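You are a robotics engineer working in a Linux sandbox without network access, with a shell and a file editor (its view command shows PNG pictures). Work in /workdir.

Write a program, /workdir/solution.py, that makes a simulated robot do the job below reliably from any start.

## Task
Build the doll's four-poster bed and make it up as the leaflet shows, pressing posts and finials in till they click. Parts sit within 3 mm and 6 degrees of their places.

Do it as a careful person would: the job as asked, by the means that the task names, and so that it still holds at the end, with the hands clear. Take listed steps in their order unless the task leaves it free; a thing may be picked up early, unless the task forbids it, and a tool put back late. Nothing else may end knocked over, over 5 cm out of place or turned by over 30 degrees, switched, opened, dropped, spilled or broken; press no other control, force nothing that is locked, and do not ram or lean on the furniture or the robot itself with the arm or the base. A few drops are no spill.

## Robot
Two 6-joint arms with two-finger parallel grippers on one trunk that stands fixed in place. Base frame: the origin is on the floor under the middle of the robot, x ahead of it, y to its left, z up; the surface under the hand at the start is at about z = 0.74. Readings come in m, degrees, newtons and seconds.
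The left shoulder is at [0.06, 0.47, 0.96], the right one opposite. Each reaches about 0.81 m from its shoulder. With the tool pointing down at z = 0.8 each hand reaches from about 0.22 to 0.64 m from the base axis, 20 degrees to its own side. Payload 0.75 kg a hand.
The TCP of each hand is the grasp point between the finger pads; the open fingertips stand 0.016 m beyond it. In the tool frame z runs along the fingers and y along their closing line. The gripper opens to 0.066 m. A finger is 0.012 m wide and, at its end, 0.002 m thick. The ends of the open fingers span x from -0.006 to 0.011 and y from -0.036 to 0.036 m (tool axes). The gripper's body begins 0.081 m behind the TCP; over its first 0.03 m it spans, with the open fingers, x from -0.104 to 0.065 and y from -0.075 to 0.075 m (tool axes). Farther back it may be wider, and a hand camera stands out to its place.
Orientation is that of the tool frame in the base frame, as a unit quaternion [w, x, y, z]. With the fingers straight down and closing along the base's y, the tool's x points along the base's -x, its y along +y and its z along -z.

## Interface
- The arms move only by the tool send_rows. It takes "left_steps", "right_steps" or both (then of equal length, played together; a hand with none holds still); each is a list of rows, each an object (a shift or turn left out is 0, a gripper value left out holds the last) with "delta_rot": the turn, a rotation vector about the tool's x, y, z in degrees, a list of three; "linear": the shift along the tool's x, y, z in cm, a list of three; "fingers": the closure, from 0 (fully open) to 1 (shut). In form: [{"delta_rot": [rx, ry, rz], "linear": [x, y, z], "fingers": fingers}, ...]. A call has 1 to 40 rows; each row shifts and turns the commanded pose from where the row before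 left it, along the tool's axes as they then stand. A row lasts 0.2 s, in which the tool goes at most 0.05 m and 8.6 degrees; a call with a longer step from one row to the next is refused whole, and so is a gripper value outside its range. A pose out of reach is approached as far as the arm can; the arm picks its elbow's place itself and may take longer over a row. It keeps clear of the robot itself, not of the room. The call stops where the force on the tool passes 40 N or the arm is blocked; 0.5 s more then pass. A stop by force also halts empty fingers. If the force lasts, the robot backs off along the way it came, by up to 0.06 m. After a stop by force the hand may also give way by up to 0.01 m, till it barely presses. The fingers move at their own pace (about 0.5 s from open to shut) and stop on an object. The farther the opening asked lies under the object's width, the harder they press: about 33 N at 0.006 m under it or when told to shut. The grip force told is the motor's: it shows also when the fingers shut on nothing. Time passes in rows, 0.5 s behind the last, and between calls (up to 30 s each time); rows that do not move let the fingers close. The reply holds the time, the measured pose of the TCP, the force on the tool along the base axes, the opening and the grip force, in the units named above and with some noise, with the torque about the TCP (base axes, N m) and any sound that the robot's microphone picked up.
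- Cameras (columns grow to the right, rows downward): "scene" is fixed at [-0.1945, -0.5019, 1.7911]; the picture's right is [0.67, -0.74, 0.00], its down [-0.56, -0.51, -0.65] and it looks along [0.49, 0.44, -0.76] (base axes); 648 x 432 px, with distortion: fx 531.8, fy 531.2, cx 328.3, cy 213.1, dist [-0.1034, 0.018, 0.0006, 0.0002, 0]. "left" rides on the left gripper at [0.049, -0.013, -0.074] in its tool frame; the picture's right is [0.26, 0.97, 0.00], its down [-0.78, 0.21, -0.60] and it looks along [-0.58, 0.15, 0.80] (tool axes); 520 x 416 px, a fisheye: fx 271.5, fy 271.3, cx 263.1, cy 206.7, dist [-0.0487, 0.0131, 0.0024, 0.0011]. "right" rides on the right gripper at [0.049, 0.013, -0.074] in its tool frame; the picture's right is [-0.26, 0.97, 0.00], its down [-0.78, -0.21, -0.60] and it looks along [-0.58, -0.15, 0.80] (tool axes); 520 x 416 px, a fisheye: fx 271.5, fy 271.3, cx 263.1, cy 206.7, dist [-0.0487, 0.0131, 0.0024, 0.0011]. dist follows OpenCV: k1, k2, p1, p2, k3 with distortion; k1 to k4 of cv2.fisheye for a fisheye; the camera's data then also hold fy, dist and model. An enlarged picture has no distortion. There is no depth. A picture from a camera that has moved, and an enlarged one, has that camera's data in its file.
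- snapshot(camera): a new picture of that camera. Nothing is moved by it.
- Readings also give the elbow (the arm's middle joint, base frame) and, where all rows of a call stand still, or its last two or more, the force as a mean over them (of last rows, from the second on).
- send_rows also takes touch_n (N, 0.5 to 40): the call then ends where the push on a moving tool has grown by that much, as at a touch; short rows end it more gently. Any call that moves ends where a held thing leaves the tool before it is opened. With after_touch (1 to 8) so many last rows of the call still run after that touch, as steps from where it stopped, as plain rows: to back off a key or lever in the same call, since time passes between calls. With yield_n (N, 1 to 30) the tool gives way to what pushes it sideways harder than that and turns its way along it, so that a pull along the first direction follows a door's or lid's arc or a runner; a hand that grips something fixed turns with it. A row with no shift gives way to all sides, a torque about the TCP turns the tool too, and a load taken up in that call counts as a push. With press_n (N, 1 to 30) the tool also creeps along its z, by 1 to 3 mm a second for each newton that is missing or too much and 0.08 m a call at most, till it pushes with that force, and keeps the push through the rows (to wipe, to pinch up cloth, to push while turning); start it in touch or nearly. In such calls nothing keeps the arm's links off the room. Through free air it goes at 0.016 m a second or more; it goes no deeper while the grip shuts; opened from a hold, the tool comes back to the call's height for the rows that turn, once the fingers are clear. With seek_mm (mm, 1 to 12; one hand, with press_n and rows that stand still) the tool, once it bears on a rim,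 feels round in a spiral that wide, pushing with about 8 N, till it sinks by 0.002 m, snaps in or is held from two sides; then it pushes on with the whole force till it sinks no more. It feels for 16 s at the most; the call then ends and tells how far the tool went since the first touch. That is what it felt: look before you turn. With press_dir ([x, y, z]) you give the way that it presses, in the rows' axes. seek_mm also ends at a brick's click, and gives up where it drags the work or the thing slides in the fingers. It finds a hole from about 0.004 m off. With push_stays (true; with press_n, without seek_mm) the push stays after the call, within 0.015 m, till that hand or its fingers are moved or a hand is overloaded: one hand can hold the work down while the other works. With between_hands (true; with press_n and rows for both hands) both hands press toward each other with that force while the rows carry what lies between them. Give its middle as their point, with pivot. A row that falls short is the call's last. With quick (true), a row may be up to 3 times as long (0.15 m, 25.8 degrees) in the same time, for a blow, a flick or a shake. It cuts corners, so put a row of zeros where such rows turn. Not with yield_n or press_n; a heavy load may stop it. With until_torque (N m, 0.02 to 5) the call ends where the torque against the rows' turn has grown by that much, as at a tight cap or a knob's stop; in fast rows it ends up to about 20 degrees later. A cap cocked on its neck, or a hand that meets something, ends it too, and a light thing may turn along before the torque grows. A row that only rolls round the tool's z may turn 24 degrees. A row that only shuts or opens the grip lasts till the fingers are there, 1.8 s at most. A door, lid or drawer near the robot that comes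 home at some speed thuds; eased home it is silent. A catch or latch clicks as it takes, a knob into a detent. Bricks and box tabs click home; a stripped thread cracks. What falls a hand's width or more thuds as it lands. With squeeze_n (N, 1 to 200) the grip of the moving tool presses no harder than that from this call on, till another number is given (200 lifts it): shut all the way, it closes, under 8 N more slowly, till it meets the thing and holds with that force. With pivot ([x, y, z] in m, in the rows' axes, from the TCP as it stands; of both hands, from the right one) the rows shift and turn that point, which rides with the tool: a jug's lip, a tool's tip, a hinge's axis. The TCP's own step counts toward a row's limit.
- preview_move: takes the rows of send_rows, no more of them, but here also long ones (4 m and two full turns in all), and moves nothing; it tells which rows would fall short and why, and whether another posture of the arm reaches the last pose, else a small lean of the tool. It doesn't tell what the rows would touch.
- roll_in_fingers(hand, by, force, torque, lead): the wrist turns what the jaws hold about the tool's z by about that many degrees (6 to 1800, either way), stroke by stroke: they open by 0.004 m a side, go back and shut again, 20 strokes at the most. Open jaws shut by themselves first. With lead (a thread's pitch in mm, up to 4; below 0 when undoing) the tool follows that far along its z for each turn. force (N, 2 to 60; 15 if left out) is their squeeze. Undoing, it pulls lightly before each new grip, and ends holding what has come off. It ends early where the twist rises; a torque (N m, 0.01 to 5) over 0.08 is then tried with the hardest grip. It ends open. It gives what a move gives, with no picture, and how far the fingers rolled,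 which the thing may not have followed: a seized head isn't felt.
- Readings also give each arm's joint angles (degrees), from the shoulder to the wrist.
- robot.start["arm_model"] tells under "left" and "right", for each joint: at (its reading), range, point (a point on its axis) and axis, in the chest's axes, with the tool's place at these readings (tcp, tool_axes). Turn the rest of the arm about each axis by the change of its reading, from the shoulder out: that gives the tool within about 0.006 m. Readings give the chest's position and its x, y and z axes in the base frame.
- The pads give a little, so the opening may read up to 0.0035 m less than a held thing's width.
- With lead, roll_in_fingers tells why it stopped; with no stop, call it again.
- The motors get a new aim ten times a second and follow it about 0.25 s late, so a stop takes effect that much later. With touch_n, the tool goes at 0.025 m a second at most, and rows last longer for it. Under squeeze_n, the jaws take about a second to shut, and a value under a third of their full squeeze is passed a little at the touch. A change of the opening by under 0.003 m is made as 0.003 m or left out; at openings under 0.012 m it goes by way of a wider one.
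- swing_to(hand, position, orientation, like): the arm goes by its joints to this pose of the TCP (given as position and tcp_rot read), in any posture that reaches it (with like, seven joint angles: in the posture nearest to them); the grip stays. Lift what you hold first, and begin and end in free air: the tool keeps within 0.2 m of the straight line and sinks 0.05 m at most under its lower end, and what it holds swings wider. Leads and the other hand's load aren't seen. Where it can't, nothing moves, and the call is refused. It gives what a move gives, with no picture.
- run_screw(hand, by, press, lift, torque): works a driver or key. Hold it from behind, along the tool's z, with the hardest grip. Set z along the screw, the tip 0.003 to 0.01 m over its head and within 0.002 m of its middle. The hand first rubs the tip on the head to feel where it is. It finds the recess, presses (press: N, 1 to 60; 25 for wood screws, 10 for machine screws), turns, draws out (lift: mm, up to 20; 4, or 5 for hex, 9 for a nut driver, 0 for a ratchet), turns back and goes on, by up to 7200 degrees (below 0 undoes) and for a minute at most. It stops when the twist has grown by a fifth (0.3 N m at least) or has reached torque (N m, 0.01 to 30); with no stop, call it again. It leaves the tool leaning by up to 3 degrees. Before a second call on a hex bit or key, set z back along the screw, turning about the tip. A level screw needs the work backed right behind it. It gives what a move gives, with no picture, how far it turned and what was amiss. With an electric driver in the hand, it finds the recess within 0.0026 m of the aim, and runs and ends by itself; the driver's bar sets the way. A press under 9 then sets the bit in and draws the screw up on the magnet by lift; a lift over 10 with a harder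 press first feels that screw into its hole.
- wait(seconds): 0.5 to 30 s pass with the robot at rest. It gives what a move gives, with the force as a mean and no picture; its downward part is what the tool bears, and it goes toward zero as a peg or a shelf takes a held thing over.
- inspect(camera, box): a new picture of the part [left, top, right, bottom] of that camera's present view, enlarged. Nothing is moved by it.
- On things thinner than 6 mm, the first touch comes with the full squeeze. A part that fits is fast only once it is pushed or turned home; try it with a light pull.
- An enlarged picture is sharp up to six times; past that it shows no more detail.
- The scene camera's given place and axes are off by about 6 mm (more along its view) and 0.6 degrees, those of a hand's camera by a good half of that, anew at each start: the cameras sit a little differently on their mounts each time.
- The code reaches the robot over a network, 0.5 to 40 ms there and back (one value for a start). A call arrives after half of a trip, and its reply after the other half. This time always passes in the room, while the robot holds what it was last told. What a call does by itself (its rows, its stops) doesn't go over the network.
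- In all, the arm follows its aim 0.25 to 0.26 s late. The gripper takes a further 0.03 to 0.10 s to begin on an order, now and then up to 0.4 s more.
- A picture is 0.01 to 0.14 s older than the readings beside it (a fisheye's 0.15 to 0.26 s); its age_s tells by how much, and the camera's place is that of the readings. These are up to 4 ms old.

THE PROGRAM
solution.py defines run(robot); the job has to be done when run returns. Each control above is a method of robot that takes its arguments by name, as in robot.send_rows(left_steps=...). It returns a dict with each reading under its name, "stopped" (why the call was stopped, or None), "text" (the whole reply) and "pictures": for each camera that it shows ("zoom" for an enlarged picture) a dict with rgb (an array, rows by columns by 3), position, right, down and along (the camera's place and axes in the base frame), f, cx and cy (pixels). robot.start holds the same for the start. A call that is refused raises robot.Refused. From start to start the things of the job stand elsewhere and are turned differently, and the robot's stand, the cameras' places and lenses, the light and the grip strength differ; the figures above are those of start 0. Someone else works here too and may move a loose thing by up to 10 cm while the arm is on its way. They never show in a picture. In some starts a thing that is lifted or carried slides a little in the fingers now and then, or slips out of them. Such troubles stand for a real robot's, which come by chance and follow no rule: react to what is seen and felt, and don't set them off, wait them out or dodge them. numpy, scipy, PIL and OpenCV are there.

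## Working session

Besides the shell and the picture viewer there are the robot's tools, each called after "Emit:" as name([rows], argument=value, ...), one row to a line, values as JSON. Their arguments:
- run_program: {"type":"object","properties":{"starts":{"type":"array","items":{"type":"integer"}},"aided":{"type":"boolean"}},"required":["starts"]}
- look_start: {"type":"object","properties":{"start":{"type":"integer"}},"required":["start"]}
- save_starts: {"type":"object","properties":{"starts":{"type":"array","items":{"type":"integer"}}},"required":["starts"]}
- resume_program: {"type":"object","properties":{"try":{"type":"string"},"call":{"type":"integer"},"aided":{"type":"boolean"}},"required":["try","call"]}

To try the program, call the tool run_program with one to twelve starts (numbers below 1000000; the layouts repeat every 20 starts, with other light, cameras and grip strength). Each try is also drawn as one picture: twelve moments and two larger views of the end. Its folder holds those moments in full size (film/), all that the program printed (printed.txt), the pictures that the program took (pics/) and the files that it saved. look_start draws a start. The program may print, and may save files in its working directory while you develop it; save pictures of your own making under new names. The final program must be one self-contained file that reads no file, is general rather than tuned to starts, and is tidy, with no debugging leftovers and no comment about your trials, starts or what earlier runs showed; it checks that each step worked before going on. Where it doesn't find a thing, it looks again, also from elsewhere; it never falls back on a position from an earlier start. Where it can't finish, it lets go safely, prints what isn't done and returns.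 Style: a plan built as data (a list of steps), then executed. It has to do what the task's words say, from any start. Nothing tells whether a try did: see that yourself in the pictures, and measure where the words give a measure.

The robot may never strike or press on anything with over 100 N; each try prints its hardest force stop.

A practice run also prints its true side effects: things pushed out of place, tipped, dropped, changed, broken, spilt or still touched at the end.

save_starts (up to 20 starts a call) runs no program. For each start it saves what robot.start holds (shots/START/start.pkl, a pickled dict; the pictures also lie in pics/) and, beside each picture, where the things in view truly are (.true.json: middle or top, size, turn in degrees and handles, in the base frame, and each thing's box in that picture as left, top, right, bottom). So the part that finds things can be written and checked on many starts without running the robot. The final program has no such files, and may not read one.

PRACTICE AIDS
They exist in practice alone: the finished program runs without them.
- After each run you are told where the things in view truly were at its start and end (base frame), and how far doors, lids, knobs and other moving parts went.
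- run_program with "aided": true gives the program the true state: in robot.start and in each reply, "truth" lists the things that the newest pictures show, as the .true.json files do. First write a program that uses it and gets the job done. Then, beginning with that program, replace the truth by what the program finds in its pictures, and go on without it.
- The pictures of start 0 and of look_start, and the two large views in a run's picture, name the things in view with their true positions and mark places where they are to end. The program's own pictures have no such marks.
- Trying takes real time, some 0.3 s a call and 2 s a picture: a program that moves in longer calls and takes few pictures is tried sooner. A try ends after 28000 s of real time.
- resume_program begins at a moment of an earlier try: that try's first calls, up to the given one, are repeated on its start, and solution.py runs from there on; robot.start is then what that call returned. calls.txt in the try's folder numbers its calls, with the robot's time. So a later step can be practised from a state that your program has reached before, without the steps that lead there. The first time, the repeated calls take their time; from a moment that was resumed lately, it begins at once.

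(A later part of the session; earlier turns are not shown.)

```bash
cd /workdir; cat src/g_find.py src/h_room.py
```

```text
# ---------------------------------------------------------------- finding things whose place is not known
CELL = 1.6 * MM
SPAN = np.array([way for way in itertools.product((-1, 0, 1), repeat=3) if np.abs(way).sum() == 2])
GROUNDS = ("mat", "table", "brink")
ROUGHLY, CLOSELY = (4, 3, 2, 1.2, 0.7, 0.4), (1.3, 0.7, 0.35, 0.2)


def edge_field(image):
    """Each edge's strength, pointing at twice its angle, so that its two ways agree."""
    dx, dy = (cv2.Sobel(image, cv2.CV_32F, *order, scale=1 / 8).reshape(*image.shape[:2], -1) for order in ((1, 0), (0, 1)))
    return np.stack([(dx * dx - dy * dy).sum(-1), (2 * dx * dy).sum(-1)], -1)


class Overhead:
    """A square of a picture, laid flat on the board, with the bodies that are known blanked out."""

    def __init__(self, view, bodies, centre, half):
        self.eye, self.centre, self.cells = view.origin, np.r_[centre[:2], 0], int(half / CELL)
        steps = np.arange(-self.cells, self.cells + 1) * CELL
        points = self.centre + np.stack([*np.meshgrid(steps, steps), np.zeros((len(steps),) * 2)], -1)
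        view = view.reduced(1.5 * norm(self.centre - self.eye) / CELL / view.f[0])
        pixels = view.project(points)
        self.tone = view.tone(pixels).astype(np.float32)
        material = cast(bodies, self.eye, unit(points[::2, ::2] - self.eye).reshape(-1, 3))[1].reshape(self.cells + 1, -1)
        material = material.repeat(2, 0).repeat(2, 1)[:-1, :-1]
        self.free = view.shows(pixels) & ndimage.binary_erosion(np.isin(material, GROUNDS), border_value=1)
        self.ground = material
        field = edge_field(self.tone * np.float32([2, 1.5, 1]))
        self.edges = field / (norm(field) + 0.06 ** 2)[..., None]
        ripple = cv2.medianBlur(np.abs(self.tone[..., 2] - cv2.GaussianBlur(self.tone[..., 2], (0, 0), 1.2)), 5)
        self.striped = 1 - 1 / (1 + (ndimage.grey_opening(ripple, 9) / 0.012) ** 4)

    def looks_like(self, material):
        grain = {"ticking": self.striped, "linen": 1 - self.striped, "mat": 1 - self.striped, "table": 1 - self.striped}
        return likeness(self.tone, material) * grain.get(material, 1)

    def draw(self, solids, pose, reach, value):
        """A picture of this size round the middle, with each solid filled with its value."""
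        image = np.zeros((2 * reach + 1,) * 2, np.uint8)
        for solid in sorted(solids, key=lambda solid: apply(pose, solid.points)[:, 2].max()):
            points = apply(pose, solid.points)
            flat = self.eye + (points - self.eye) * (self.eye[2] / (self.eye[2] - points[:, 2:]))
            cells = (flat - self.centre)[:, :2] / CELL + reach
            cv2.fillConvexPoly(image, cv2.convexHull((16 * cells).astype(np.int32)), value(solid), shift=4)
        return image

    def blank(self, body):
        self.free &= cv2.dilate(self.draw(body.solids, body.pose, self.cells, lambda solid: 1), np.ones((3, 3))) == 0

    def search(self, solids, rest, yaws, count):
        """The likeliest poses of these solids, lying as in `rest` and turned by any of the yaws, with their scores."""
        corners = apply(rest, np.concatenate([solid.points for solid in solids]))
        solids = [solid for solid in solids if solid.material not in ("hole", "band")]
        middle = (corners.min(0) + corners.max(0)) / 2

        def pose_at(spot, yaw):
            return frame(self.eye + (spot - self.eye) * (1 - middle[2] / self.eye[2]), turn(Z, yaw)) @ shifted(rest, -middle)

        materials = sorted({solid.material for solid in solids})
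        ground = np.where(self.ground == "mat", self.looks_like("mat"), self.looks_like("table"))
        inner = sum(ndimage.binary_erosion(self.free & (self.ground == name), iterations=2) for name in GROUNDS)
        maps = [cv2.GaussianBlur((self.edges[..., k] * inner).astype(np.float32), (0, 0), 1.2) for k in (0, 1)]
        maps += [((self.looks_like(material) - 0.5 * ground) * self.free).astype(np.float32) for material in materials]
        reach, scores = int(1.2 * norm(corners - middle).max() / CELL) + 4, []
        for yaw in yaws:
            stencil = self.draw(solids, pose_at(self.centre, yaw), reach, lambda solid: materials.index(solid.material) + 1)
            shape = (stencil > 0).astype(np.float32)
            rim = cv2.dilate(shape, np.ones((7, 7))) - cv2.dilate(shape, np.ones((3, 3)))
            edges = edge_field(cv2.GaussianBlur(shape, (0, 0), 0.8))
            kernels = [1.5 * edges[..., k] / norm(edges).sum() for k in (0, 1)]
            kernels += [(own / max(own.sum(), 1) - 0.6 * rim / rim.sum()) / len(materials)
                        for own in (stencil == k + 1 for k in range(len(materials)))]
            scores.append(sum(cv2.filter2D(a, -1, b.astype(np.float32), borderType=cv2.BORDER_CONSTANT)
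                              for a, b in zip(maps, kernels)))
        best, turned_by = np.max(scores, 0), np.argmax(scores, 0)
        peaks = np.argwhere(best == ndimage.maximum_filter(best, max(reach // 2, 9)))
        peaks = peaks[np.argsort(-best[tuple(peaks.T)])[:count]]
        return [(best[i, j], pose_at(self.centre + CELL * np.array([j - self.cells, i - self.cells, 0]), yaws[turned_by[i, j]]))
                for i, j in peaks]


AWAY = frame([0, 0, -1])


class Part(Body):
    """A piece of the kit. `doubt` is the covariance of its local pose, `merit` how well it was last seen."""

    def __init__(self, kind, pose=AWAY, merit=0):
        super().__init__(SHAPES[kind], pose)
        self.kind, self.doubt, self.merit, self.placed = kind, spread(1, 1), merit, False
        self.home, self.trace, self.begun = pose, None, False
        self.corners = np.concatenate([solid.points for solid in self.solids])
        self.middle = (self.corners.min(0) + self.corners.max(0)) / 2

    def lose(self):
        """Give up the part's pose, and keep only the spot on the board over which it was."""
        self.trace = self.centre * [1, 1, 0]
        self.local, self.merit = AWAY, 0

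    @property
    def centre(self):
        return apply(self.pose, self.middle)

    @property
    def marks(self):
        """A dozen points that span the part."""
        return apply(self.pose, self.corners[np.unique((self.corners @ SPAN.T).argmax(0))])

    @property
    def carried(self):
        return self.parent is not None and not self.placed

    def unsure(self, mm, degrees):
        """A covariance for the part's pose, from how far it may be shifted, and turned about its middle or the grip."""
        pivot = PADS - self.local[:3, 3] if self.carried else self.local[:3, :3] @ self.middle
        lever = np.eye(6)
        lever[:3, 3:] = np.cross(np.eye(3), pivot)
        return lever @ spread(mm, degrees) @ lever.T


def colour_match(view, bodies, part):
    """How well the picture's colours fit the part where it should show, and on how many points."""
    pixels = view.project(apply(part.pose, part.corners))
    grid = np.stack(np.meshgrid(*np.linspace(pixels.min(0), pixels.max(0), 24).T), -1).reshape(-1, 2)
    grid = grid[view.shows(grid)]
    if not len(grid):
        return 0, 0
    _, material, _, owner = cast(bodies + view.blinds, view.origin, view.rays(grid))
    tone, own = view.tone(grid[None])[0], owner == bodies.index(part)
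    return sum(likeness(tone[own & (material == name)], name).sum() for name in set(material[own])), own.sum()


def merit(views, bodies, part, counts):
    """From 0 to 1: how well the pictures bear out that the part is there."""
    hits, total = counts[part]
    match, points = np.sum([colour_match(view, bodies, part) for view in views], 0)
    return hits / (total + 3) * (0.5 + 0.5 * match / (points + 1))


def best_fit(views, bodies, part, starts, reaches):
    """Fit a part from each of several (pose, spread in mm, spread in degrees, weight); leave it at the best, and give its merit."""
    bodies, results = [*(body for body in bodies if body is not part), part], []
    for part.local, mm, degrees, weight in starts:
        doubts, counts = fit(views, bodies, [part], {part: part.unsure(mm, degrees)}, reaches)
        sunk = max(-GROUND.clearance([part], 0) - 2 * MM, 0)
        results.append((weight * merit(views, bodies, part, counts) / (1 + sunk / (6 * MM)), part.local, doubts[part]))
    best, part.local, part.doubt = max(results, key=lambda result: result[0])
    return best


def ways_to_lie(part, pose, eye):
    """Starts for fitting a part that was seen about here: on the mat, on the table, or leaning between them."""
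    middle, starts = apply(pose, part.middle), []
    axis = (np.abs(middle[:2]) - BOARD_HALF).argmax()
    outward, beyond = np.sign(middle) * np.eye(3)[axis], abs(middle[axis]) - BOARD_HALF[axis]
    lowered = (middle - eye) / (eye - middle)[2] * -TABLE_Z * MM
    for yaw in (0, 180) if KINDS[part.kind].lopsided else (0,):
        start = frame(middle, turn(Z, yaw)) @ shifted(pose, -middle)
        extent = np.ptp(apply(start, part.corners) @ outward)
        if beyond < 15 * MM:
            starts.append((shifted(start, -max(beyond, 0) * outward), (5, 5, 0.3), (0.5, 0.5, 12), 1))
        if beyond + lowered @ outward > extent / 2 - 10 * MM:
            starts.append((shifted(start, lowered), (5, 5, 0.3), (0.5, 0.5, 12), 1))
        if -7 * MM < beyond < extent / 2 + 7 * MM:
            for tilt in np.degrees(np.array([1, 2]) * -TABLE_Z * MM / extent):
                leaning = frame(middle + 0.4 * lowered, turn(np.cross(Z, outward), min(tilt, 45))) @ shifted(start, -middle)
                starts.append((leaning, (5, 5, 2), 8, 0.95))
    return starts


def detect(view, overhead, bodies, kind, count):
    """Up to so many parts of this kind that a picture shows, the likeliest first."""
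    yaws = range(0, KINDS[kind].yaw_period, KINDS[kind].yaw_step)
    seen = [entry for rest in KINDS[kind].rests for entry in overhead.search(SHAPES[kind], rest, yaws, count + 1)]
    found = []
    for score, pose in sorted(seen, key=lambda entry: -entry[0])[:count + 1]:
        if score > 0.6:
            part = Part(kind)
            part.merit = score * best_fit([view], bodies, part, ways_to_lie(part, pose, view.origin), (1.5, 1, 0.6, 0.35))
            found.append(part)
    return sorted((part for part in found if part.merit > 0.3), key=lambda part: -part.merit)[:count]


# ---------------------------------------------------------------- the two arms among the things
PARKED = np.radians([0, -25, 115, 0, 80, 0])
UPPER_PICTURE, FINGER_PICTURE = (90, 0, 430, 250), (120, 90, 400, 330)


def travelled(hand, path):
    """How far the hand has gone at each point of a path of joint angles; turning counts too."""
    poses = np.array([tool_pose(hand, q) for q in path])
    steps = norm(np.diff(poses[:, :3, 3], axis=0)) + 0.09 * norm(np.diff(poses[:, :3, :3], axis=0).reshape(-1, 9))
    return np.r_[0, np.cumsum(steps)]


def paced(hand, corners, pace):
    """Joint angles along a path, each with its distance from the start and the end; pace gives the step from these."""
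    fine = np.concatenate([np.linspace(a, b, 12) for a, b in zip(corners, corners[1:])])
    along, at, stops = travelled(hand, fine), 0, []
    while at < along[-1]:
        at = min(at + pace(at, along[-1] - at), along[-1])
        stops.append((np.array([np.interp(at, along, joint) for joint in fine.T]), at, along[-1] - at))
    return stops


def raised(hand, q, height):
    """Joint angles that hold the hand higher, and a little nearer to the shoulder."""
    T = tool_pose(hand, q)
    lifted = joints_for(hand, shifted(T, height * (Z - 0.2 * unit(T[:3, 3] - SHOULDERS[hand]))))
    if slack(lifted) > 0 and np.abs(lifted - q).max() < 0.8:
        return lifted
    return np.clip(q + height * np.array([0, -2.3, 1, 0, 1, 0]), *LIMITS.T)


class Room:
    def __init__(self, robot):
        self.robot, self.parts = robot, []
        self.board, self.surround, self.bed = Body(board_solids()), Body(surround_solids()), Part("bed", np.eye(4))
        self.deck = robot_solids()
        self.bed.doubt = self.bed.unsure((0.2, 0.2, 0.02), (0.01, 0.01, 0.05))
        self.arms = [Arm(robot, hand) for hand in HANDS]
        self.arms[0].other, self.arms[1].other = self.arms[::-1]

    def things(self, *without):
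        """All that stands or lies about."""
        return [self.board, self.surround, Body(self.deck, self.arms[0].offsets.foot()), self.bed,
                *(part for part in self.parts if not part.carried and part not in without)]

    def obstacles(self, part):
        """All that rises from the ground, but for this part."""
        return Obstacles([Body(self.board.solids[2:] + self.surround.solids[2:]), *self.things(part)[2:]])

    def bodies(self):
        return [self.board, self.surround, self.bed, *self.parts, *self.arms[0].bodies, *self.arms[1].bodies]

    # ------------------------------------------------ moving
    def route(self, arm, goal):
        """Corners of a way to the goal that keeps clear of everything, the more so the farther from its ends."""
        tests = [(Obstacles(self.things()), 16 * MM), (Obstacles(arm.other.figure(arm.other.q)), 35 * MM)]
        ends = [[obstacles.clearance(arm.figure(q), most) - 1.5 * MM for q in (arm.q, goal)] for obstacles, most in tests]
        if ends[1][1] < 15 * MM:
            return None
        heights = sorted(itertools.product((0, 0.04, 0.08, 0.14, 0.22), repeat=2), key=sum)
        for (share, growth), (up, down) in itertools.product([(1, 0.15), (0.6, 0.04)], heights):
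            corners = [arm.q, raised(arm.hand, arm.q, up), raised(arm.hand, goal, down), goal]
            stops = paced(arm.hand, corners, lambda gone, left: np.clip(0.5 * min(gone, left), 6 * MM, 22 * MM))
            if all(obstacles.clear(figure, share * min(most, first + growth * gone, last + growth * left))
                   for q, gone, left in sorted(stops, key=lambda stop: min(stop[1:])) for figure in [arm.figure(q)]
                   for (obstacles, most), (first, last) in zip(tests, ends)):
                return corners
        return None

    def clearings(self, arm):
        """Chances to find a way: as things stand, and after the other arm, if it is free, and this one have been parked."""
        yield
        for mover in (arm.other, arm):
            if (mover is arm or not mover.held) and np.abs(mover.q - PARKED).max() > 0.1:
                corners = self.route(mover, PARKED)
                if corners:
                    self.drive(mover, corners)
                    yield

    def travel(self, arm, goal, then=()):
        """Take an arm to these joint angles; the other makes room for that, and for the postures that follow."""
        arm.goal = goal
        for _ in self.clearings(arm):
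            other = Obstacles(arm.other.figure(arm.other.q))
            corners = all(other.clear(arm.figure(q), 25 * MM) for q in then) and self.route(arm, goal)
            if corners:
                return self.drive(arm, corners)
        raise Trouble(f"the {arm.hand} arm has no free way")

    def drive(self, arm, corners):
        stops = paced(arm.hand, corners, lambda gone, left: np.clip(0.5 * min(gone + 0.01, left), 8 * MM, 46 * MM))
        arm.goal = corners[-1]
        arm.follow([q for q, _, _ in stops] or corners[-1:])

    def vantages(self, arm, point, distance, steep, marks=(), across=None, bearing=None):
        """Joint angles from which the arm's camera sees a point over its fingers, about so many degrees downward, best first.

        The marks should not be hidden; the sight should cross the direction `across`, and head along `bearing`.
        """
        sight = arm.camera.local[:3, :3] @ turn(X, 22) @ Z
        level = unit(np.cross(sight, X))
        to_tool = np.c_[sight, level, np.cross(sight, level)].T
        options = np.array(list(itertools.product(range(-180, 180, 15), steep + np.array([0, -10, 10, -20, -32]),
                                                  (0, -30, 30, -60, 60), distance * np.array([1, 1.2, 1.5]))))
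        looks = Rotation.from_euler("ZYX", options[:, :3], degrees=True).as_matrix()
        eyes = point - options[:, 3:] * looks[:, :, 0]
        poses = np.tile(np.eye(4), (len(options), 1, 1))
        poses[:, :3, :3] = looks @ to_tool
        poses[:, :3, 3] = eyes - poses[:, :3, :3] @ arm.camera.local[:3, 3]
        q = arm.offsets.rough_joints(poses)
        cost = np.abs(options[:, 1] - steep) / 25 + 2 * (options[:, 3] / distance - 1) + 0.15 * norm(q - arm.q)
        cost += 0.15 * np.abs(q[:, 3]) + 0.1 * np.abs(q[:, 5]) + arm.reluctance(q)
        if across is not None:
            cost += 2.5 * (unit(looks[:, :, 0] * [1, 1, 0]) @ unit(across)) ** 2
        if bearing is not None:
            cost += 1 - looks[:, :, 0] @ bearing
        usable = np.flatnonzero((slack(q) > 5) & (options[:, 1] > 12))
        hiders = [body for body in self.bodies() if not body.rides_on(arm.tool)]
        things, other = Obstacles(self.things()), Obstacles(arm.other.figure(arm.other.q))
        queue, hidden, given = [(cost[i], False, i) for i in usable], {}, []
        heapq.heapify(queue)
        while queue:
            total, final, i = heapq.heappop(queue)
            if not final:
                key = tuple(eyes[i].round(4))
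                if len(marks) and key not in hidden:
                    hidden[key] = (cast(hiders, eyes[i], unit(marks - eyes[i]))[0] < norm(marks - eyes[i]) - 12 * MM).mean()
                heapq.heappush(queue, (total + 5 * hidden.get(key, 0), True, i))
            elif all(np.abs(q[i] - q[j]).max() > 0.5 for j in given):
                joints = arm.offsets.joints(poses[i])
                figure = arm.figure(joints)
                if slack(joints) > 2 and things.clear(figure, 25 * MM) and other.clear(figure, 35 * MM):
                    given.append(i)
                    yield joints

    def aim_camera(self, arm, point, distance, steep, **wishes):
        for _ in self.clearings(arm):
            for goal in itertools.islice(self.vantages(arm, point, distance, steep, **wishes), 5):
                corners = self.route(arm, goal)
                if corners:
                    return self.drive(arm, corners)
        raise Trouble(f"the {arm.hand} camera cannot be brought to look there")

    # ------------------------------------------------ looking
    def take(self, arm, view):
        """Find the mat's tone in a new picture."""
        view.balance(self.bodies(), arm.mat_tone)
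        if view.mat is None:
            raise Trouble(f"the {arm.hand} camera does not see the board")
        return view

    def locate(self, views, parts=(), reaches=CLOSELY):
        """Refine the poses of the bed, these parts and the arms whose cameras took the views; gives the counts of edges."""
        parts = [self.bed, *parts]
        arms = [arm for arm in self.arms if any(view.camera is arm.camera for view in views) or arm.held in parts]
        fitted = [self.board, *(part for part in self.parts if part.placed), *parts]
        if len(arms) > 1:
            fitted += [tip for arm in arms for tip in arm.tips]
        unknowns = {**{arm.tool: arm.doubt() for arm in arms}, **{part: part.doubt for part in parts}}
        doubts, counts = fit(views, self.bodies(), fitted, unknowns, reaches)
        for arm in arms:
            arm.learn(doubts[arm.tool])
        for part in parts:
            part.doubt = doubts[part]
        self.shove(0.15)
        return counts

    def shove(self, mm):
        """Allow for the bed having slid by about so much."""
        self.bed.doubt = self.bed.doubt + self.bed.unsure((mm, mm, 0), (0, 0, 0.4 * mm))

    def look(self, arms, points, part, reaches=CLOSELY, others=()):
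        """Take a close-up of these points from each of the arms, and refine what it shows; gives the part's merit.

        Where the part shows poorly, it is also tried in the other poses.
        """
        arms[0].call(self.robot.wait, seconds=0.5)
        views = [arm.close_up(points) for arm in arms]
        counts = self.locate([self.take(arm, view) for arm, view in zip(arms, views)], [part], reaches)
        seen = merit(views, self.bodies(), part, counts)
        if len(others) and seen < 0.6 * part.merit:
            starts = [(part.local, 0.5, 1, 1), *((pose, 3, 6, 0.8) for pose in others)]
            seen = best_fit([view.held_still() for view in views], self.bodies(), part, starts, ROUGHLY[1:])
        return seen

    def view_of(self, arm, point, distance, steep, **wishes):
        """Go and take a wide picture of a point, and find from it where the arm stands."""
        self.aim_camera(arm, point, distance, steep, **wishes)
        view = self.take(arm, arm.picture(UPPER_PICTURE))
        self.locate([view], reaches=ROUGHLY[1:])
        return view

    def arm_for(self, point):
        return min(self.arms, key=lambda arm: norm(apply(arm.offsets.base, SHOULDERS[arm.hand]) - point))

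    def scan(self, point, parts, phantoms=(), **wishes):
        """Look round a point for these parts; each find replaces the one that it is, or else the least sure one."""
        view = self.view_of(self.arm_for(point), point, 0.3, 75, **wishes)
        bodies = [body for body in self.bodies() if body not in parts]
        overhead = Overhead(view, bodies, point, 0.17)
        for phantom in phantoms:
            overhead.blank(phantom)
        for kind in dict.fromkeys(part.kind for part in parts):
            wanted = [part for part in parts if part.kind == kind]
            for found in detect(view, overhead, bodies, kind, len(wanted)):
                part = min(wanted, key=lambda part: (norm(part.centre - found.centre) > 12 * MM, part.merit))
                if found.merit > part.merit:
                    part.local, part.doubt, part.merit = found.local, found.doubt, found.merit
                    wanted.remove(part)
                if found.merit > 0.45:
                    overhead.blank(found)

    def find_board(self, arm):
        """Look for the bed on its plate, and set the arm's idea of the board by it."""
        for x, y in [(0.55, 0), (0.55, 0.15 * arm.side), (0.42, 0)]:
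            arm.offsets.base = frame([-x, -y, -0.75])
            arm.update()
            self.aim_camera(arm, np.zeros(3), 0.38, 70)
            view = arm.picture()
            view.balance([self.board, self.bed])
            if view.mat is None:
                continue
            arm.mat_tone = view.mat
            overhead = Overhead(view, [self.surround, *arm.bodies], np.zeros(3), 0.27)
            overhead.ground[:] = "mat"
            (score, pose), = overhead.search(self.bed.solids, np.eye(4), range(-18, 19, 4), 1)
            arm.offsets.base = inv(pose) @ arm.offsets.base
            arm.update()
            counts = fit([view], self.bodies(), [self.board, self.bed], {arm.tool: arm.doubt()}, ROUGHLY)[1]
            hits, total = np.sum(list(counts.values()), 0)
            if hits > max(100, 0.35 * total):
                return view
        raise Trouble("the board is not to be seen")

    def calibrate(self, arm):
        """Learn how the camera sits on the hand, from the fingers at two openings, and where the hand is."""
        view = self.find_board(arm)
        seen, doubt = arm.camera.pose, spread(5, 0.35)
        for opening in (FULL_OPENING, 0.012):
            arm.grip(opening)
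            fingers = self.take(arm, arm.picture(FINGER_PICTURE))
            doubt = fit([fingers], arm.bodies, arm.tips, {arm.camera: doubt}, ROUGHLY)[0][arm.camera] + spread(0.2, 0.01)
        arm.tool.local = seen @ inv(arm.camera.local)
        arm.learn(spread(1.5, 0.25))
        arm.grip(FULL_OPENING)
```

```bash
cd /workdir; cat src/f_arm.py src/i_plan.py
```

```text
# ---------------------------------------------------------------- an arm: what it reads, where it is, how it moves
class Trouble(Exception):
    """Something did not go as meant."""


class Offsets:
    """How the tool's true pose on the board follows from the joint readings; learnt from the pictures.

    The state holds five errors for each joint (fixed, by load, two by angle, and one that holds only
    near the present posture), then nudges of the arm's foot and of the tool.
    """
    NEARBY = np.radians(0.2)

    def __init__(self, hand):
        self.hand, self.base = hand, np.eye(4)
        self.state, self.posture = np.zeros(42), np.zeros(6)
        joints = np.radians(np.r_[[2] * 6, 0, 0.12, 0.3, 0.4, 0.4, 0.1, [0.3] * 12])
        self.covariance = block_diag(np.diag(joints ** 2), np.eye(6) * self.NEARBY ** 2,
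                                     spread((12, 12, 6), (0.3, 0.3, 1)), spread(0.5, 0.4))

    def fading(self, q):
        return np.r_[np.ones(24), np.full(6, np.exp(-norm(q - self.posture) / np.radians(40))), np.ones(12)]

    def terms(self, q):
        return np.hstack([np.diag(t) for t in (np.ones(6), gravity_torques(self.hand, q), np.sin(q), np.cos(q), np.ones(6))])

    def foot(self):
        shoulder = frame(SHOULDERS[self.hand])
        return self.base @ nudged(shoulder, self.state[30:36]) @ inv(shoulder)

    def joint_errors(self, q):
        return self.terms(q) @ (self.state * self.fading(q))[:30]

    def pose(self, q):
        return self.foot() @ tool_pose(self.hand, q + self.joint_errors(q)) @ nudged(np.eye(4), self.state[36:])

    def rough_joints(self, T):
        return joints_for(self.hand, inv(self.foot()) @ T @ inv(nudged(np.eye(4), self.state[36:])))

    def joints(self, T):
        q = rough = self.rough_joints(T)
        for _ in range(3):
            q = rough - self.joint_errors(q)
        return q

    def linearised(self, q):
        T, fading = tool_pose(self.hand, q), self.fading(q)
        lever = np.eye(6)
        lever[:3, 3:] = np.cross(np.eye(3), T[:3, 3] - SHOULDERS[self.hand]).T
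        effect = np.c_[jacobian(self.hand, q) @ self.terms(q), lever, block_diag(T[:3, :3], T[:3, :3])]
        effect = block_diag(self.base[:3, :3], self.base[:3, :3]) @ effect
        return effect, self.covariance * np.outer(fading, fading) + np.diag((1 - fading ** 2) * self.NEARBY ** 2)

    def doubt(self, q):
        """The covariance of the pose at these readings."""
        effect, covariance = self.linearised(q)
        return effect @ covariance @ effect.T + spread(0.15, 0.03)

    def learn(self, q, pose, doubt):
        """Take in that the pictures narrowed the pose at these readings to this, with that covariance."""
        prior = self.doubt(q)
        effect, covariance = self.linearised(q)
        gain = covariance @ effect.T @ np.linalg.inv(prior)
        self.state, self.posture = self.state * self.fading(q), q
        for _ in range(2):
            self.state = self.state + gain @ gap(self.pose(q), pose)
        self.covariance = covariance - gain @ (prior - doubt) @ gain.T * 0.98


class Lead:
    """How far each joint's command has to lie ahead of it, against sag and friction; learnt while moving."""
    SAG, FRICTION = np.radians([[0, 0.16, 0.15, 0.15, 0.15, 0], [0.35, 0.67, 0.48, 0.17, 0.15, 0.27]])

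    def __init__(self, hand):
        self.hand, self.state = hand, np.r_[np.zeros(6), self.SAG, self.FRICTION]
        self.covariance = np.diag(np.radians(np.repeat([0.1, 0.06, 0.1], 6)) ** 2)

    def terms(self, q, way):
        return np.c_[np.eye(6), np.diag(-gravity_torques(self.hand, q)), np.diag(way + np.zeros(6))]

    def at(self, q, way):
        return self.terms(q, way) @ self.state

    def scatter(self, q):
        """The covariance with which the joints take a new command."""
        to_joints = np.linalg.inv(jacobian(self.hand, q))
        return to_joints @ spread(0.33, 0.14) @ to_joints.T + np.radians(0.03) ** 2 * np.eye(6)

    def learn(self, q, aim, way, travel):
        drift = np.radians(np.repeat([0.01 + 0.08 * min(travel, 1), 0, 0.005 + 0.03 * min(travel, 1)], 6))
        self.covariance += np.diag(drift ** 2)
        moved = way != 0
        terms = self.terms(q, way)[moved]
        gain = self.covariance @ terms.T @ np.linalg.inv(terms @ self.covariance @ terms.T + self.scatter(q)[moved][:, moved])
        self.state += gain @ np.clip((aim - q)[moved] - terms @ self.state, *np.radians([-0.6, 0.6]))
        self.covariance -= gain @ terms @ self.covariance
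        self.state[12:] = np.clip(self.state[12:], np.radians(0.05), self.FRICTION + np.radians(0.4))


class Arm:
    STIFFNESS = np.degrees([3.0, 4.6, 4.0, 1.0, 1.9, 0.5])
    DRAWS = np.random.default_rng(0).standard_normal((100, 6))

    def __init__(self, robot, hand):
        self.robot, self.hand, self.side = robot, hand, 1 if hand == "left" else -1
        self.signs = np.where(AXES[:, 2] == 1, -self.side, 1)
        self.offsets, self.lead = Offsets(hand), Lead(hand)
        self.tool = Body(palm_solids(hand))
        self.camera = Body(local=camera_mount(hand), parent=self.tool)
        self.whole, self.mat_tone = View(robot.start["pictures"][hand], self.camera), None
        self.tips = [Body(FINGERS[side][:1], parent=self.tool) for side in SIDES]
        roots = [Body(FINGERS[side][1:], parent=tip) for side, tip in zip(SIDES, self.tips)]
        self.bodies = [self.tool, *self.tips, *roots]
        self.other, self.aim, self.clicked, self.shunned, self.goal = None, None, False, [], None
        self.held, self.hold, self.hold_opening = None, None, 0
        self.read(robot.start)

    def read(self, reply):
        """Take the readings: the joints are refined by the tool's position, which is given more finely."""
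        q = np.radians(np.delete(reply[self.hand + "_joint angles"], 2)) * self.signs
        miss = reply[self.hand + "_position"] - tool_pose(self.hand, q)[:3, 3]
        J = jacobian(self.hand, q)[:3]
        self.q = q + J.T @ np.linalg.solve(J @ J.T + 0.1 ** 2 * np.eye(3), miss)
        self.opening = reply[self.hand + "_width"]
        self.update()

    def update(self):
        self.tool.local = self.offsets.pose(self.q)
        for side, tip in zip(SIDES, self.tips):
            tip.local = frame(side * self.opening / 2 * Y)

    def call(self, control, **arguments):
        try:
            reply = control(**arguments)
        except self.robot.Refused as refusal:
            self.aim = None
            raise Trouble(f"the {self.hand} arm refused: {refusal}") from None
        self.read(reply)
        self.other.read(reply)
        self.clicked |= any(sound in str(reply.get("heard")) for sound in ("click", "snap"))
        for arm in (self, self.other):
            if arm.held and arm.opening < 0.4 * arm.hold_opening:
                part = arm.release()
                part.lose()
                raise Trouble(f"the {part.kind} has slipped out of the fingers")
        return reply

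    def release(self):
        part, self.held = self.held, None
        part.local, part.parent = part.pose, None
        return part

    def reluctance(self, q):
        """A cost for joint angles near those that have led to trouble."""
        return np.nan_to_num(sum(3 * np.exp(-(norm(q - bad) / 0.5) ** 2) for bad in self.shunned))

    @property
    def pose(self):
        return self.tool.local

    def doubt(self):
        return self.offsets.doubt(self.q)

    def learn(self, doubt):
        self.offsets.learn(self.q, self.pose, doubt)
        self.update()

    def limbs(self, q):
        frames = self.offsets.foot() @ link_frames(self.hand, q + self.offsets.joint_errors(q))
        return [Body(solids, frames[j]) for j, solids in LIMB_SOLIDS.items()]

    def figure(self, q):
        """The bodies of the arm and of what it holds, as they would stand at these joint angles."""
        T = self.offsets.pose(q)
        bodies = hand_figure(self.hand, T, self.opening) + self.limbs(q)
        return bodies + [Body(self.held.solids, T @ self.held.local)] if self.held else bodies

    def take_command(self):
        """Set the command to where the arm stands, so that it is known again."""
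        self.aim = self.q + self.lead.at(self.q, 0)
        T = tool_pose(self.hand, self.aim)
        x, y, z, w = Rotation.from_matrix(T[:3, :3]).as_quat().tolist()
        self.call(self.robot.swing_to, hand=self.hand, position=T[:3, 3].tolist(), orientation=[w, x, y, z],
                  like=np.insert(np.degrees(self.aim) * self.signs, 2, 0).tolist())

    def send(self, aims, rest=1):
        """Take the command through these joint angles, a row for each, or more where they lie far apart."""
        rows = []
        if self.aim is None:
            self.take_command()
        last = self.aim
        for aim in np.clip(aims, *RANGES.T):
            for count in itertools.count(1):
                poses = [tool_pose(self.hand, q) for q in np.linspace(last, aim, count + 1)]
                steps = [inv(A) @ B for A, B in zip(poses, poses[1:])]
                if all(norm(D[:3, 3]) < 0.048 and norm(rotvec(D)) < np.radians(8.4) for D in steps):
                    break
            rows += [{"linear": (100 * D[:3, 3]).tolist(), "delta_rot": np.degrees(rotvec(D)).tolist()} for D in steps]
            last = aim
        rows += [{} for _ in range(rest)]
        self.aim = None
        for start in range(0, len(rows), 40):
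            reply = self.call(self.robot.send_rows, **{self.hand + "_steps": rows[start:start + 40]})
            if reply["stopped"] or "out of reach" in reply["text"]:
                self.take_command()
                raise Trouble(f"the {self.hand} arm stopped: {reply['stopped'] or 'out of reach'}")
        self.aim = last

    def follow(self, path, free=True):
        """Move the joints through these angles. Moves in free air teach the lead."""
        start, anchor, way, aims = self.q, self.q, np.zeros(6), []
        for q in path:
            going = np.abs(q - anchor) > np.radians(0.03)
            way, anchor = np.where(going, np.sign(q - anchor), way), np.where(going, q, anchor)
            aims.append(q + self.lead.at(q, way))
        self.send(aims)
        if free:
            self.lead.learn(self.q, self.aim, way, norm(self.q - start))

    def straight(self, T, step):
        """Joint angles along the straight way to a pose on the board."""
        way = gap(self.pose, T)
        count = int(max(norm(way[:3]), 0.2 * norm(way[3:])) / step) + 1
        path = np.array([self.offsets.joints(nudged(self.pose, way * k / count)) for k in range(1, count + 1)])
        if slack(path).min() < -3:
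            raise Trouble(f"the {self.hand} arm cannot reach there")
        return path

    def move(self, T, step=8 * MM, free=True):
        self.follow(self.straight(T, step), free)

    def jacobian_at(self, point):
        """How the joints move a point of the tool (in its frame), in the board's axes."""
        J = jacobian(self.hand, self.q + self.offsets.joint_errors(self.q))
        J = block_diag(self.offsets.base[:3, :3], self.offsets.base[:3, :3]) @ J
        J[:3] += np.cross(J[3:].T, self.pose[:3, :3] @ point).T
        return J

    def settle(self, T, point, size, within, tries=6):
        """Bring a point of the tool (in its frame) to where it lies in pose T; gives the miss that is left.

        A turn counts as the shift that it gives at this size, and height counts less than the level directions.
        Of all sets of joints, that one is moved which friction and scatter leave the best chance.
        """
        weights, least = np.array([1, 1, 0.4, size, size, size]), np.inf
        for attempt in range(tries + 1):
            miss = weights * gap(self.pose @ frame(point), T @ frame(point))
            least = min(least, norm(miss))
            if attempt == 3 and least > 3.5 * MM:
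                raise Trouble(f"something is in the {self.hand} hand's way")
            if norm(miss) < within or attempt == tries:
                return norm(miss)
            J = weights[:, None] * self.jacobian_at(point)
            noise = self.DRAWS @ np.linalg.cholesky(self.lead.scatter(self.q) + np.radians(0.04) ** 2 * np.eye(6)).T
            play, options = self.lead.state[12:], []
            for use, share in itertools.product(list(itertools.product((0, 1), repeat=6))[1:], (0.6, 1)):
                A = J * use
                step = share * np.linalg.solve(A.T @ A + 0.015 ** 2 * np.eye(6), A.T @ miss)
                command = step + np.sign(step) * (np.abs(step) > np.radians(0.03)) * play + noise
                options.append((norm(miss - (command - np.clip(command, -play, play)) @ J.T).mean(), step))
            self.follow([self.q + min(options, key=lambda option: option[0])[1]])

    def press(self, T, point, force):
        """Bear on pose T, so that a point of the tool (in its frame) pushes with this force."""
        q = self.offsets.joints(T)
        if slack(q) < -3:
            raise Trouble(f"the {self.hand} arm cannot press there")
        aim = q + self.lead.at(q, 0) + self.jacobian_at(point)[:3].T @ force / self.STIFFNESS
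        count = int(norm(self.jacobian_at(point)[:3] @ (aim - self.aim)) / (3 * MM)) + 1
        self.send(np.linspace(self.aim, aim, count + 1)[1:], rest=3)

    def relax(self):
        """Take the load off, staying where the arm is."""
        self.send([self.q + self.lead.at(self.q, 0)], rest=2)

    def grip(self, opening, squeeze=200):
        rows = [{"fingers": float(np.clip(1 - opening / FULL_OPENING, 0, 1))}]
        self.call(self.robot.send_rows, **{self.hand + "_steps": rows}, squeeze_n=squeeze)

    def picture(self, box=None):
        if box is None:
            reply = self.robot.snapshot(camera=self.hand)
        else:
            reply = self.robot.inspect(camera=self.hand, box=[int(edge) for edge in box])
        return View(next(iter(reply["pictures"].values())), self.camera)

    def close_up(self, points, margin=10):
        """A picture that is enlarged round these points of the board."""
        size = self.whole.size
        pixels = np.clip(self.whole.project(points), 0, size)
        half = np.clip(np.ptp(pixels, axis=0) / 2 + margin, 40, 170)
        half = np.maximum(half, 0.7 * half.max())
        middle = np.clip((pixels.min(0) + pixels.max(0)) / 2, half, size - half)
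        return self.picture(np.r_[middle - half, middle + half])


# ---------------------------------------------------------------- choosing grips and postures
Grips = collections.namedtuple("Grips", "poses widths costs fits")


def pinches(anchors, closing, width, tilts, depth=None, floor=None, leans=(0,), cost=0.0):
    """Grips at these points of a part (mm), closing along that axis and tilted from straight down about it.

    The fingertips reach `depth` past the point, or down to the height `floor`.
    """
    for anchor, tilt, lean, flip in itertools.product(anchors, tilts, leans, SIDES):
        R = turn(closing, tilt) @ np.c_[np.cross(flip * closing, -Z), flip * closing, -Z] @ turn(X, lean)
        drop = 5 * abs(R[2, 0]) + width / 2 * abs(R[2, 1])
        past = depth if floor is None else min((anchor[2] - floor - drop) / -R[2, 2], 10)
        yield frame((anchor + past * R[:, 2]) * MM - R @ TIP, R), width * MM, cost + abs(lean) / 6 + abs(tilt) / 300


def lying(rest, grips):
    """Grips that were given for a part as it lies in this pose, in the part's own frame."""
    return [(inv(rest) @ pose, width, cost) for pose, width, cost in grips]


def grip_choices(kind):
    flat, steep = range(-50, 51, 10), range(-75, 76, 15)
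    if kind == "trundle":
        for a in SIDES:
            yield from pinches([(x, 47.75 * a, 11) for x in (-5, 8, 20)], Y, 2.9, flat, floor=4)
        yield from pinches([(-37.3, 0, 9.3)], Y, 10, range(-60, 51, 10), floor=2)
    elif kind in PANEL_HOLDERS:
        top = SHAPES[kind][0].points[:, 2].max() / MM
        yield from pinches([(0, 0, top - 9)], X, 4, steep, depth=5)
        yield from pinches([(0, y, top - 12) for y in (-14, 14)], X, 4, steep, depth=4, cost=0.3)
        yield from pinches([(0, y, top - 10) for y in (-21, 21)], X, 4, [-75, -65, -55, 55, 65, 75], depth=3, cost=1.2)
        yield from lying(ON_ITS_FACE, pinches([(top - 13, 0, 2)], Y, 53.6, range(-60, 61, 10), floor=0.4, cost=1.5))
    elif kind == "mattress":
        for y in (0, -15, 15, -30, 30):
            yield from pinches([(0, y, 12)], X, 56, flat, floor=7, leans=(0, -5, 5), cost=abs(y) / 40)
        yield from pinches([(0, y, 9) for y in (-25, 0, 25)], X, 56, flat[1::2], floor=2, leans=(-9, 9), cost=0.5)
    elif kind == "quilt":
        for y in (0, -12, 12, -24, 24):
            yield from pinches([(0, y, 4.5)], X, 56, flat, floor=0.8, cost=abs(y) / 40)
    elif kind == "pillow":
        yield from pinches([(0, 0, 6)], X, 44, range(-60, 61, 10), floor=1.2, leans=(0, -5, 5))
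        for a in SIDES:
            yield from pinches([(0, 0, 6)], turn(Z, 22 * a) @ X, 45.7, range(-60, 61, 10), floor=1.2, leans=(0, -5, 5), cost=0.7)
        yield from pinches([(x, 0, 6) for x in (0, -8, 8)], Y, 26, range(-60, 61, 10), floor=1.2, leans=(0, -8, 8))
    elif kind == "canopy":
        yield from pinches([(x, 0, 10) for x in (-12, 0, 12)], Y, 5.8, range(-60, 61, 10), floor=2)
        for a in SIDES:
            yield from pinches([(36 * a, y, 10) for y in (-45, -20, 20, 45)], X, 3.8, flat, floor=2, cost=0.8)
            yield from pinches([(x, 68 * a, 10) for x in (-10, 10)], Y, 3.8, flat, floor=2, cost=1.2)
    elif kind == "post":
        for depth, cost in ((8, 0), (3, 0.6)):
            yield from pinches([(0, 0, z) for z in (88, 74)], Y, 10, range(-50, -101, -10), depth, cost=cost)
        yield from lying(ON_ITS_SIDE, pinches([(33, 0, 6)], Y, 11.8, flat[::2], floor=1.5, cost=1))
    else:
        for depth in (5, 3.5, 2, 1):
            yield from pinches([(0, 0, 17.5)], Y, 11.8, range(-20, -101, -10), depth, cost=(5 - depth) / 4)
        for x, closing, width, cost in ((17, Y, 11.8, 0.8), (8.5, Y, 10.8, 1.4), (1.2, Y, 6, 2), (13.1, X, 26.3, 1.6)):
            yield from lying(ON_ITS_SIDE, pinches([(x, 0, 6)], closing, width, range(-45, 46, 15), floor=1.5, cost=cost))
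        yield from lying(ON_ITS_SIDE, pinches([(17, 0, 6)], Y, 11.8, range(-30, 31, 15), floor=1.5, leans=(-14, 14)))


@functools.cache
def grips_for(kind):
    poses, widths, costs = map(np.array, zip(*grip_choices(kind)))
    part = Obstacles([Body(SHAPES[kind])])

    @functools.cache
    def fits(number):
        """Whether the hand keeps off the part itself, but for the pads."""
        figure = hand_figure("left", poses[number], widths[number] + 4 * MM)
        return part.clear(figure[:2], 0.6 * MM) and part.clear(figure[2:], 5 * MM)

    return Grips(poses, widths, costs, fits)


def stances(poses, width, costs):
    """Poses of the hand on a part that are known to fit it."""
    return Grips(np.array(poses), np.full(len(poses), width), np.array(costs, float), lambda number: True)


def alike(kind, pose):
    """The poses that a part cannot be told from, as far as they matter for gripping it."""
    spins = KINDS[kind].spins
    if kind in ROUND and abs(pose[2, 2]) > 0.9:
        spins = range(0, 360, 15)
    elif kind in ROUND:
        spins = np.degrees(np.arctan2(-pose[2, 1], -pose[2, 0])) + np.array(spins)
    return [pose @ frame(R=turn(Z, spin)) for spin in spins]


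def posture_cost(q):
    """How awkward these joint angles are; infinite where they leave no room for corrections."""
    room = np.degrees(np.minimum(q - LIMITS[:, 0], LIMITS[:, 1] - q))
    cost = (np.maximum(1 - room / 22, 0) ** 2).sum(-1) * 2.5 + 0.15 * np.abs(q[..., 3]) + 0.04 * np.abs(q[..., 5])
    return np.where(slack(q) > 4, cost + 0.5 * np.maximum(8 - slack(q), 0), np.inf)


class Stations:
    """The hand's poses for each pose of a part and each grip, with their costs; these are checked only on demand."""

    def __init__(self, room, arm, part, poses, costs, grips):
        self.arm, self.poses, self.widths = arm, np.array(poses), grips.widths
        self.tools = self.poses[:, None] @ grips.poses
        q = arm.offsets.rough_joints(self.tools) - arm.offsets.joint_errors(arm.q)
        self.cost = np.reshape(costs, (-1, 1)) + posture_cost(q) + arm.reluctance(q) + np.maximum(-self.tools[..., 2, 0] - 0.2, 0)
        palm = np.concatenate([solid.points for solid in palm_solids(arm.hand)])
        self.cost[(self.tools[..., 2, :3] @ palm.T).min(-1) + self.tools[..., 2, 3] < TABLE_Z * MM] = np.inf
        self.checked = np.zeros(self.cost.shape, bool)
        self.others = room.obstacles(part)

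    def check(self, i, n):
        self.checked[i, n] = True
        self.cost[i, n] += crowding(self.arm, self.tools[i, n], self.widths[n], self.others)


def room_to_open(arm, T, width, others):
    """How wide the fingers can open at this pose, on a part of this width: the more the better; None if not at all."""
    for margin, spare in np.array([(11, 2), (8, 1.5), (6, 1), (4.5, 0.5)]) * MM:
        opening = min(width + margin, FULL_OPENING) if width else 0
        fingers = hand_figure(arm.hand, T, opening)[:2]
        if GROUND.clear(fingers, 0.2 * MM) and others.clear(fingers, spare):
            return opening
    return None


def crowding(arm, T, width, others):
    """A cost for how near the hand, shut on the part or open, comes to things at this pose and on its ways there and away."""
    wide = room_to_open(arm, T, width, others)
    if wide is None or not GROUND.clear([Body(palm_solids(arm.hand), T)], 4 * MM):
        return np.inf
    least = 6 * MM
    for shift, opening in [(0 * Z, wide), (0 * Z, width), (0.025 * Z, width), (-0.018 * T[:3, 2], wide), (-STAND_OFF * T[:3, 2], wide)]:
        q = arm.offsets.joints(shifted(T, shift))
        figure = hand_figure(arm.hand, shifted(T, shift), opening)
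        least = others.clearance(figure[:2], least, 0.5 * MM)
        if least < 0.5 * MM or slack(q) < 1:
            return np.inf
        least = others.clearance(figure[2:] + arm.limbs(q), least + 3 * MM, 3.5 * MM) - 3 * MM
    tight = max(1 - (wide - width) / (10 * MM), 0) if width else 0
    return np.inf if least < 0.5 * MM else 1.2 * (1 - least / (6 * MM)) ** 2 + 2 * tight


STAND_OFF = 35 * MM
Transfer = collections.namedtuple("Transfer", "cost arm width start take goal leave")


def cheapest(pairs, grips, limit=np.inf):
    """The best way to carry a part between the stations of one of these pairs, if it costs under the limit."""
    usable = grips.costs.copy()
    for _ in range(1500):
        totals = np.array([usable + a.cost.min(0) + b.cost.min(0) for a, b in pairs])
        k, n = np.unravel_index(totals.argmin(), totals.shape)
        if not totals[k, n] < limit:
            break
        (a, b), (i, j) = pairs[k], (stations.cost[:, n].argmin() for stations in pairs[k])
        if not grips.fits(n):
            usable[n] = np.inf
        elif not b.checked[j, n]:
            b.check(j, n)
        elif not a.checked[i, n]:
            a.check(i, n)
        else:
            return Transfer(totals[k, n], a.arm, grips.widths[n], a.poses[i], a.tools[i, n], b.poses[j], b.tools[j, n])
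    return None


def transfer(room, part, starts, goals, limit=np.inf):
    """The best way to carry a part from one of these (pose, cost) to one of those."""
    grips = grips_for(part.kind)
    pairs = [[Stations(room, arm, part, *zip(*ends), grips) for ends in (starts, goals)] for arm in room.arms]
    return cheapest(pairs, grips, limit)


def station(room, arms, part, goals, grips):
    """The best way for one of these arms to stand on a part in one of these (pose, cost)."""
    way = cheapest([2 * [Stations(room, arm, part, *zip(*goals), grips)] for arm in arms], grips._replace(costs=2 * grips.costs))
    return way and way._replace(cost=way.cost / 2)


def leaving(room, arm, goals):
    """The best of these (pose, cost) in which an arm can leave its part, as it holds it now."""
    return station(room, [arm], arm.held, goals, stances([inv(arm.held.local)], arm.opening, [0]))


def lay_bys(room, part):
    """Poses on the bare mat, clear of everything, where a part can be put down to take it anew."""
    rest, others, found = KINDS[part.kind].rests[0], room.obstacles(part), []
    for x, y in itertools.product(np.arange(-0.12, 0.13, 0.04), np.arange(-0.32, 0.33, 0.04)):
        for yaw in range(0, 360, 30):
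            pose = frame([x, y, 0], turn(Z, yaw)) @ shifted(rest, -apply(rest, part.middle) * [1, 1, 0])
            corners = apply(pose, part.corners)
            low, high = corners.min(0), corners.max(0)
            apart = (np.abs(others.centres - (low + high) / 2) - others.halves - (high - low) / 2)[:, :2].max(1).min()
            if apart > 10 * MM and (np.abs(corners[:, :2]) < BOARD_HALF - 15 * MM).all():
                found.append((pose, max(1 - apart / (30 * MM), 0)))
    return found


def cheapest_each(room, part, poses, others):
    """For each of many poses, roughly what it costs to carry a part between there and one of the others."""
    grips = grips_for(part.kind)
    return np.min([(Stations(room, arm, part, poses, np.zeros(len(poses)), grips).cost + grips.costs
                    + Stations(room, arm, part, *zip(*others), grips).cost.min(0)).min(1) for arm in room.arms], 0)


def plan(room, part, goals):
    """How to take a part, if at all, and whether that is for one of the goals (pose, cost) or for a lay-by on the way."""
    starts = [(pose, 0) for pose in alike(part.kind, part.pose)]
    direct = transfer(room, part, starts, goals)
    if direct and direct.cost < 4:
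        return direct, True
    poses, costs = map(np.array, zip(*lay_bys(room, part)))
    costs = costs + cheapest_each(room, part, poses, starts)
    for _ in range(8):
        onward = transfer(room, part, list(zip(poses, costs)), goals, direct.cost if direct else np.inf)
        if onward is None:
            break
        first = transfer(room, part, starts, [(pose, 0) for pose in alike(part.kind, onward.start)])
        if first:
            return first, False
        costs[norm((poses - onward.start).reshape(len(poses), -1)) < 0.07] = np.inf
    return direct, True


def fingertip_stances(grips, opening, height):
    """The hand's poses, each moved along x till what is under this height of it just touches the plane x = 0."""
    poses = []
    for pose in grips:
        tips = np.concatenate([apply(finger.pose, finger.solids[0].wire) for finger in hand_figure("left", pose, opening)[:2]])
        poses.append(shifted(pose, -tips[tips[:, 2] < height, 0].max() * X))
    return poses


def pushes(part):
    """Pushes at the side of a lying part: the frames in which each begins and ends, and the poses that the part goes through.

    A part that lies on the table can also be pushed from above the board.
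    """
    floor, radius = part.marks[:, 2].min(), norm((part.marks - part.centre)[:, :2]).max()
    for yaw, offset in itertools.product(range(0, 360, 15), np.linspace(-0.7, 0.7, 9)):
        R = turn(Z, yaw)
        origin = part.centre + R @ [-radius - MM, offset * radius, 0]
        (depth,), _, (normal,), _ = cast([part], origin, R.T[:1])
        if normal @ R[:, 0] < -0.9:
            touch, step, poses = origin + depth * R[:, 0], 10 * MM * R[:, 0], [part.pose]
            touch[2] = max(floor, -MM) if (np.abs(touch - step)[:2] < BOARD_HALF + 3 * MM).all() else floor
            start = frame(touch - 0.8 * step, R)
            for _ in range(5):
                lever = (touch - apply(poses[-1], part.middle)) * [1, 1, 0]
                swing = np.degrees(np.cross(lever, step)[2] / (lever @ lever + (0.55 * radius) ** 2))
                poses, touch = [*poses, frame(touch + step, turn(Z, swing)) @ shifted(poses[-1], -touch)], touch + step
                yield start, frame(touch, R), poses


def stays_level(part, pose):
    """Whether a part that is pushed to this pose keeps to the mat, or to the table if it lies there."""
    before, after = part.centre[:2], apply(pose, part.middle)[:2]
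    if (np.abs(before) < BOARD_HALF).all() or part.centre[2] > -MM:
        return (np.abs(after) < np.maximum(BOARD_HALF - 0.02, np.abs(before))).all()
    return after[0] > min(before[0], -0.15) - 2 * MM and GROUND.clear([Body(part.solids, shifted(pose, 3 * MM * Z))], 0)


def nudging(room, part, needed):
    """A push that makes an awkward part easy to take, and the pose that it leads to; None where none helps."""
    grips, others = grips_for(part.kind), room.obstacles(part)

    def taking(pose):
        way = station(room, room.arms, part, [(like, 0) for like in alike(part.kind, pose)], grips)
        return way.cost if way else np.inf

    limit = 4 if needed else min(taking(part.pose) - 1.5, 4)
    if limit < 3 or part.centre[2] > 12 * MM:
        return None
    hands = [frame(R=turn(Z, yaw)) @ pose for yaw in range(-90, 91, 30)
             for pose, _, _ in pinches([(0, 0, 5)], Y, 0, range(-45, 1, 15), floor=2)]
    tips = stances(fingertip_stances(hands, 0, np.ptp(part.marks[:, 2])), 0, np.zeros(len(hands)))
    options, least = list(pushes(part)), others.clearance([part], 3 * MM) - MM
    ends = [alike(part.kind, poses[-1])[0] for _, _, poses in options]
    costs = np.min([(Stations(room, arm, part, ends, 0, grips).cost + grips.costs).min(1) for arm in room.arms], 0)
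    for k in np.argsort(costs + [0.15 * len(poses) for _, _, poses in options])[:300]:
        start, end, poses = options[k]
        if costs[k] < limit and stays_level(part, poses[-1]) and all(others.clear([Body(part.solids, pose)], least) for pose in poses[1:]):
            way = cheapest([[Stations(room, arm, part, [pose], 0, tips) for pose in (start, end)] for arm in room.arms], tips, 5)
            if way and taking(poses[-1]) < limit:
                return way, poses[-1]
    return None
```

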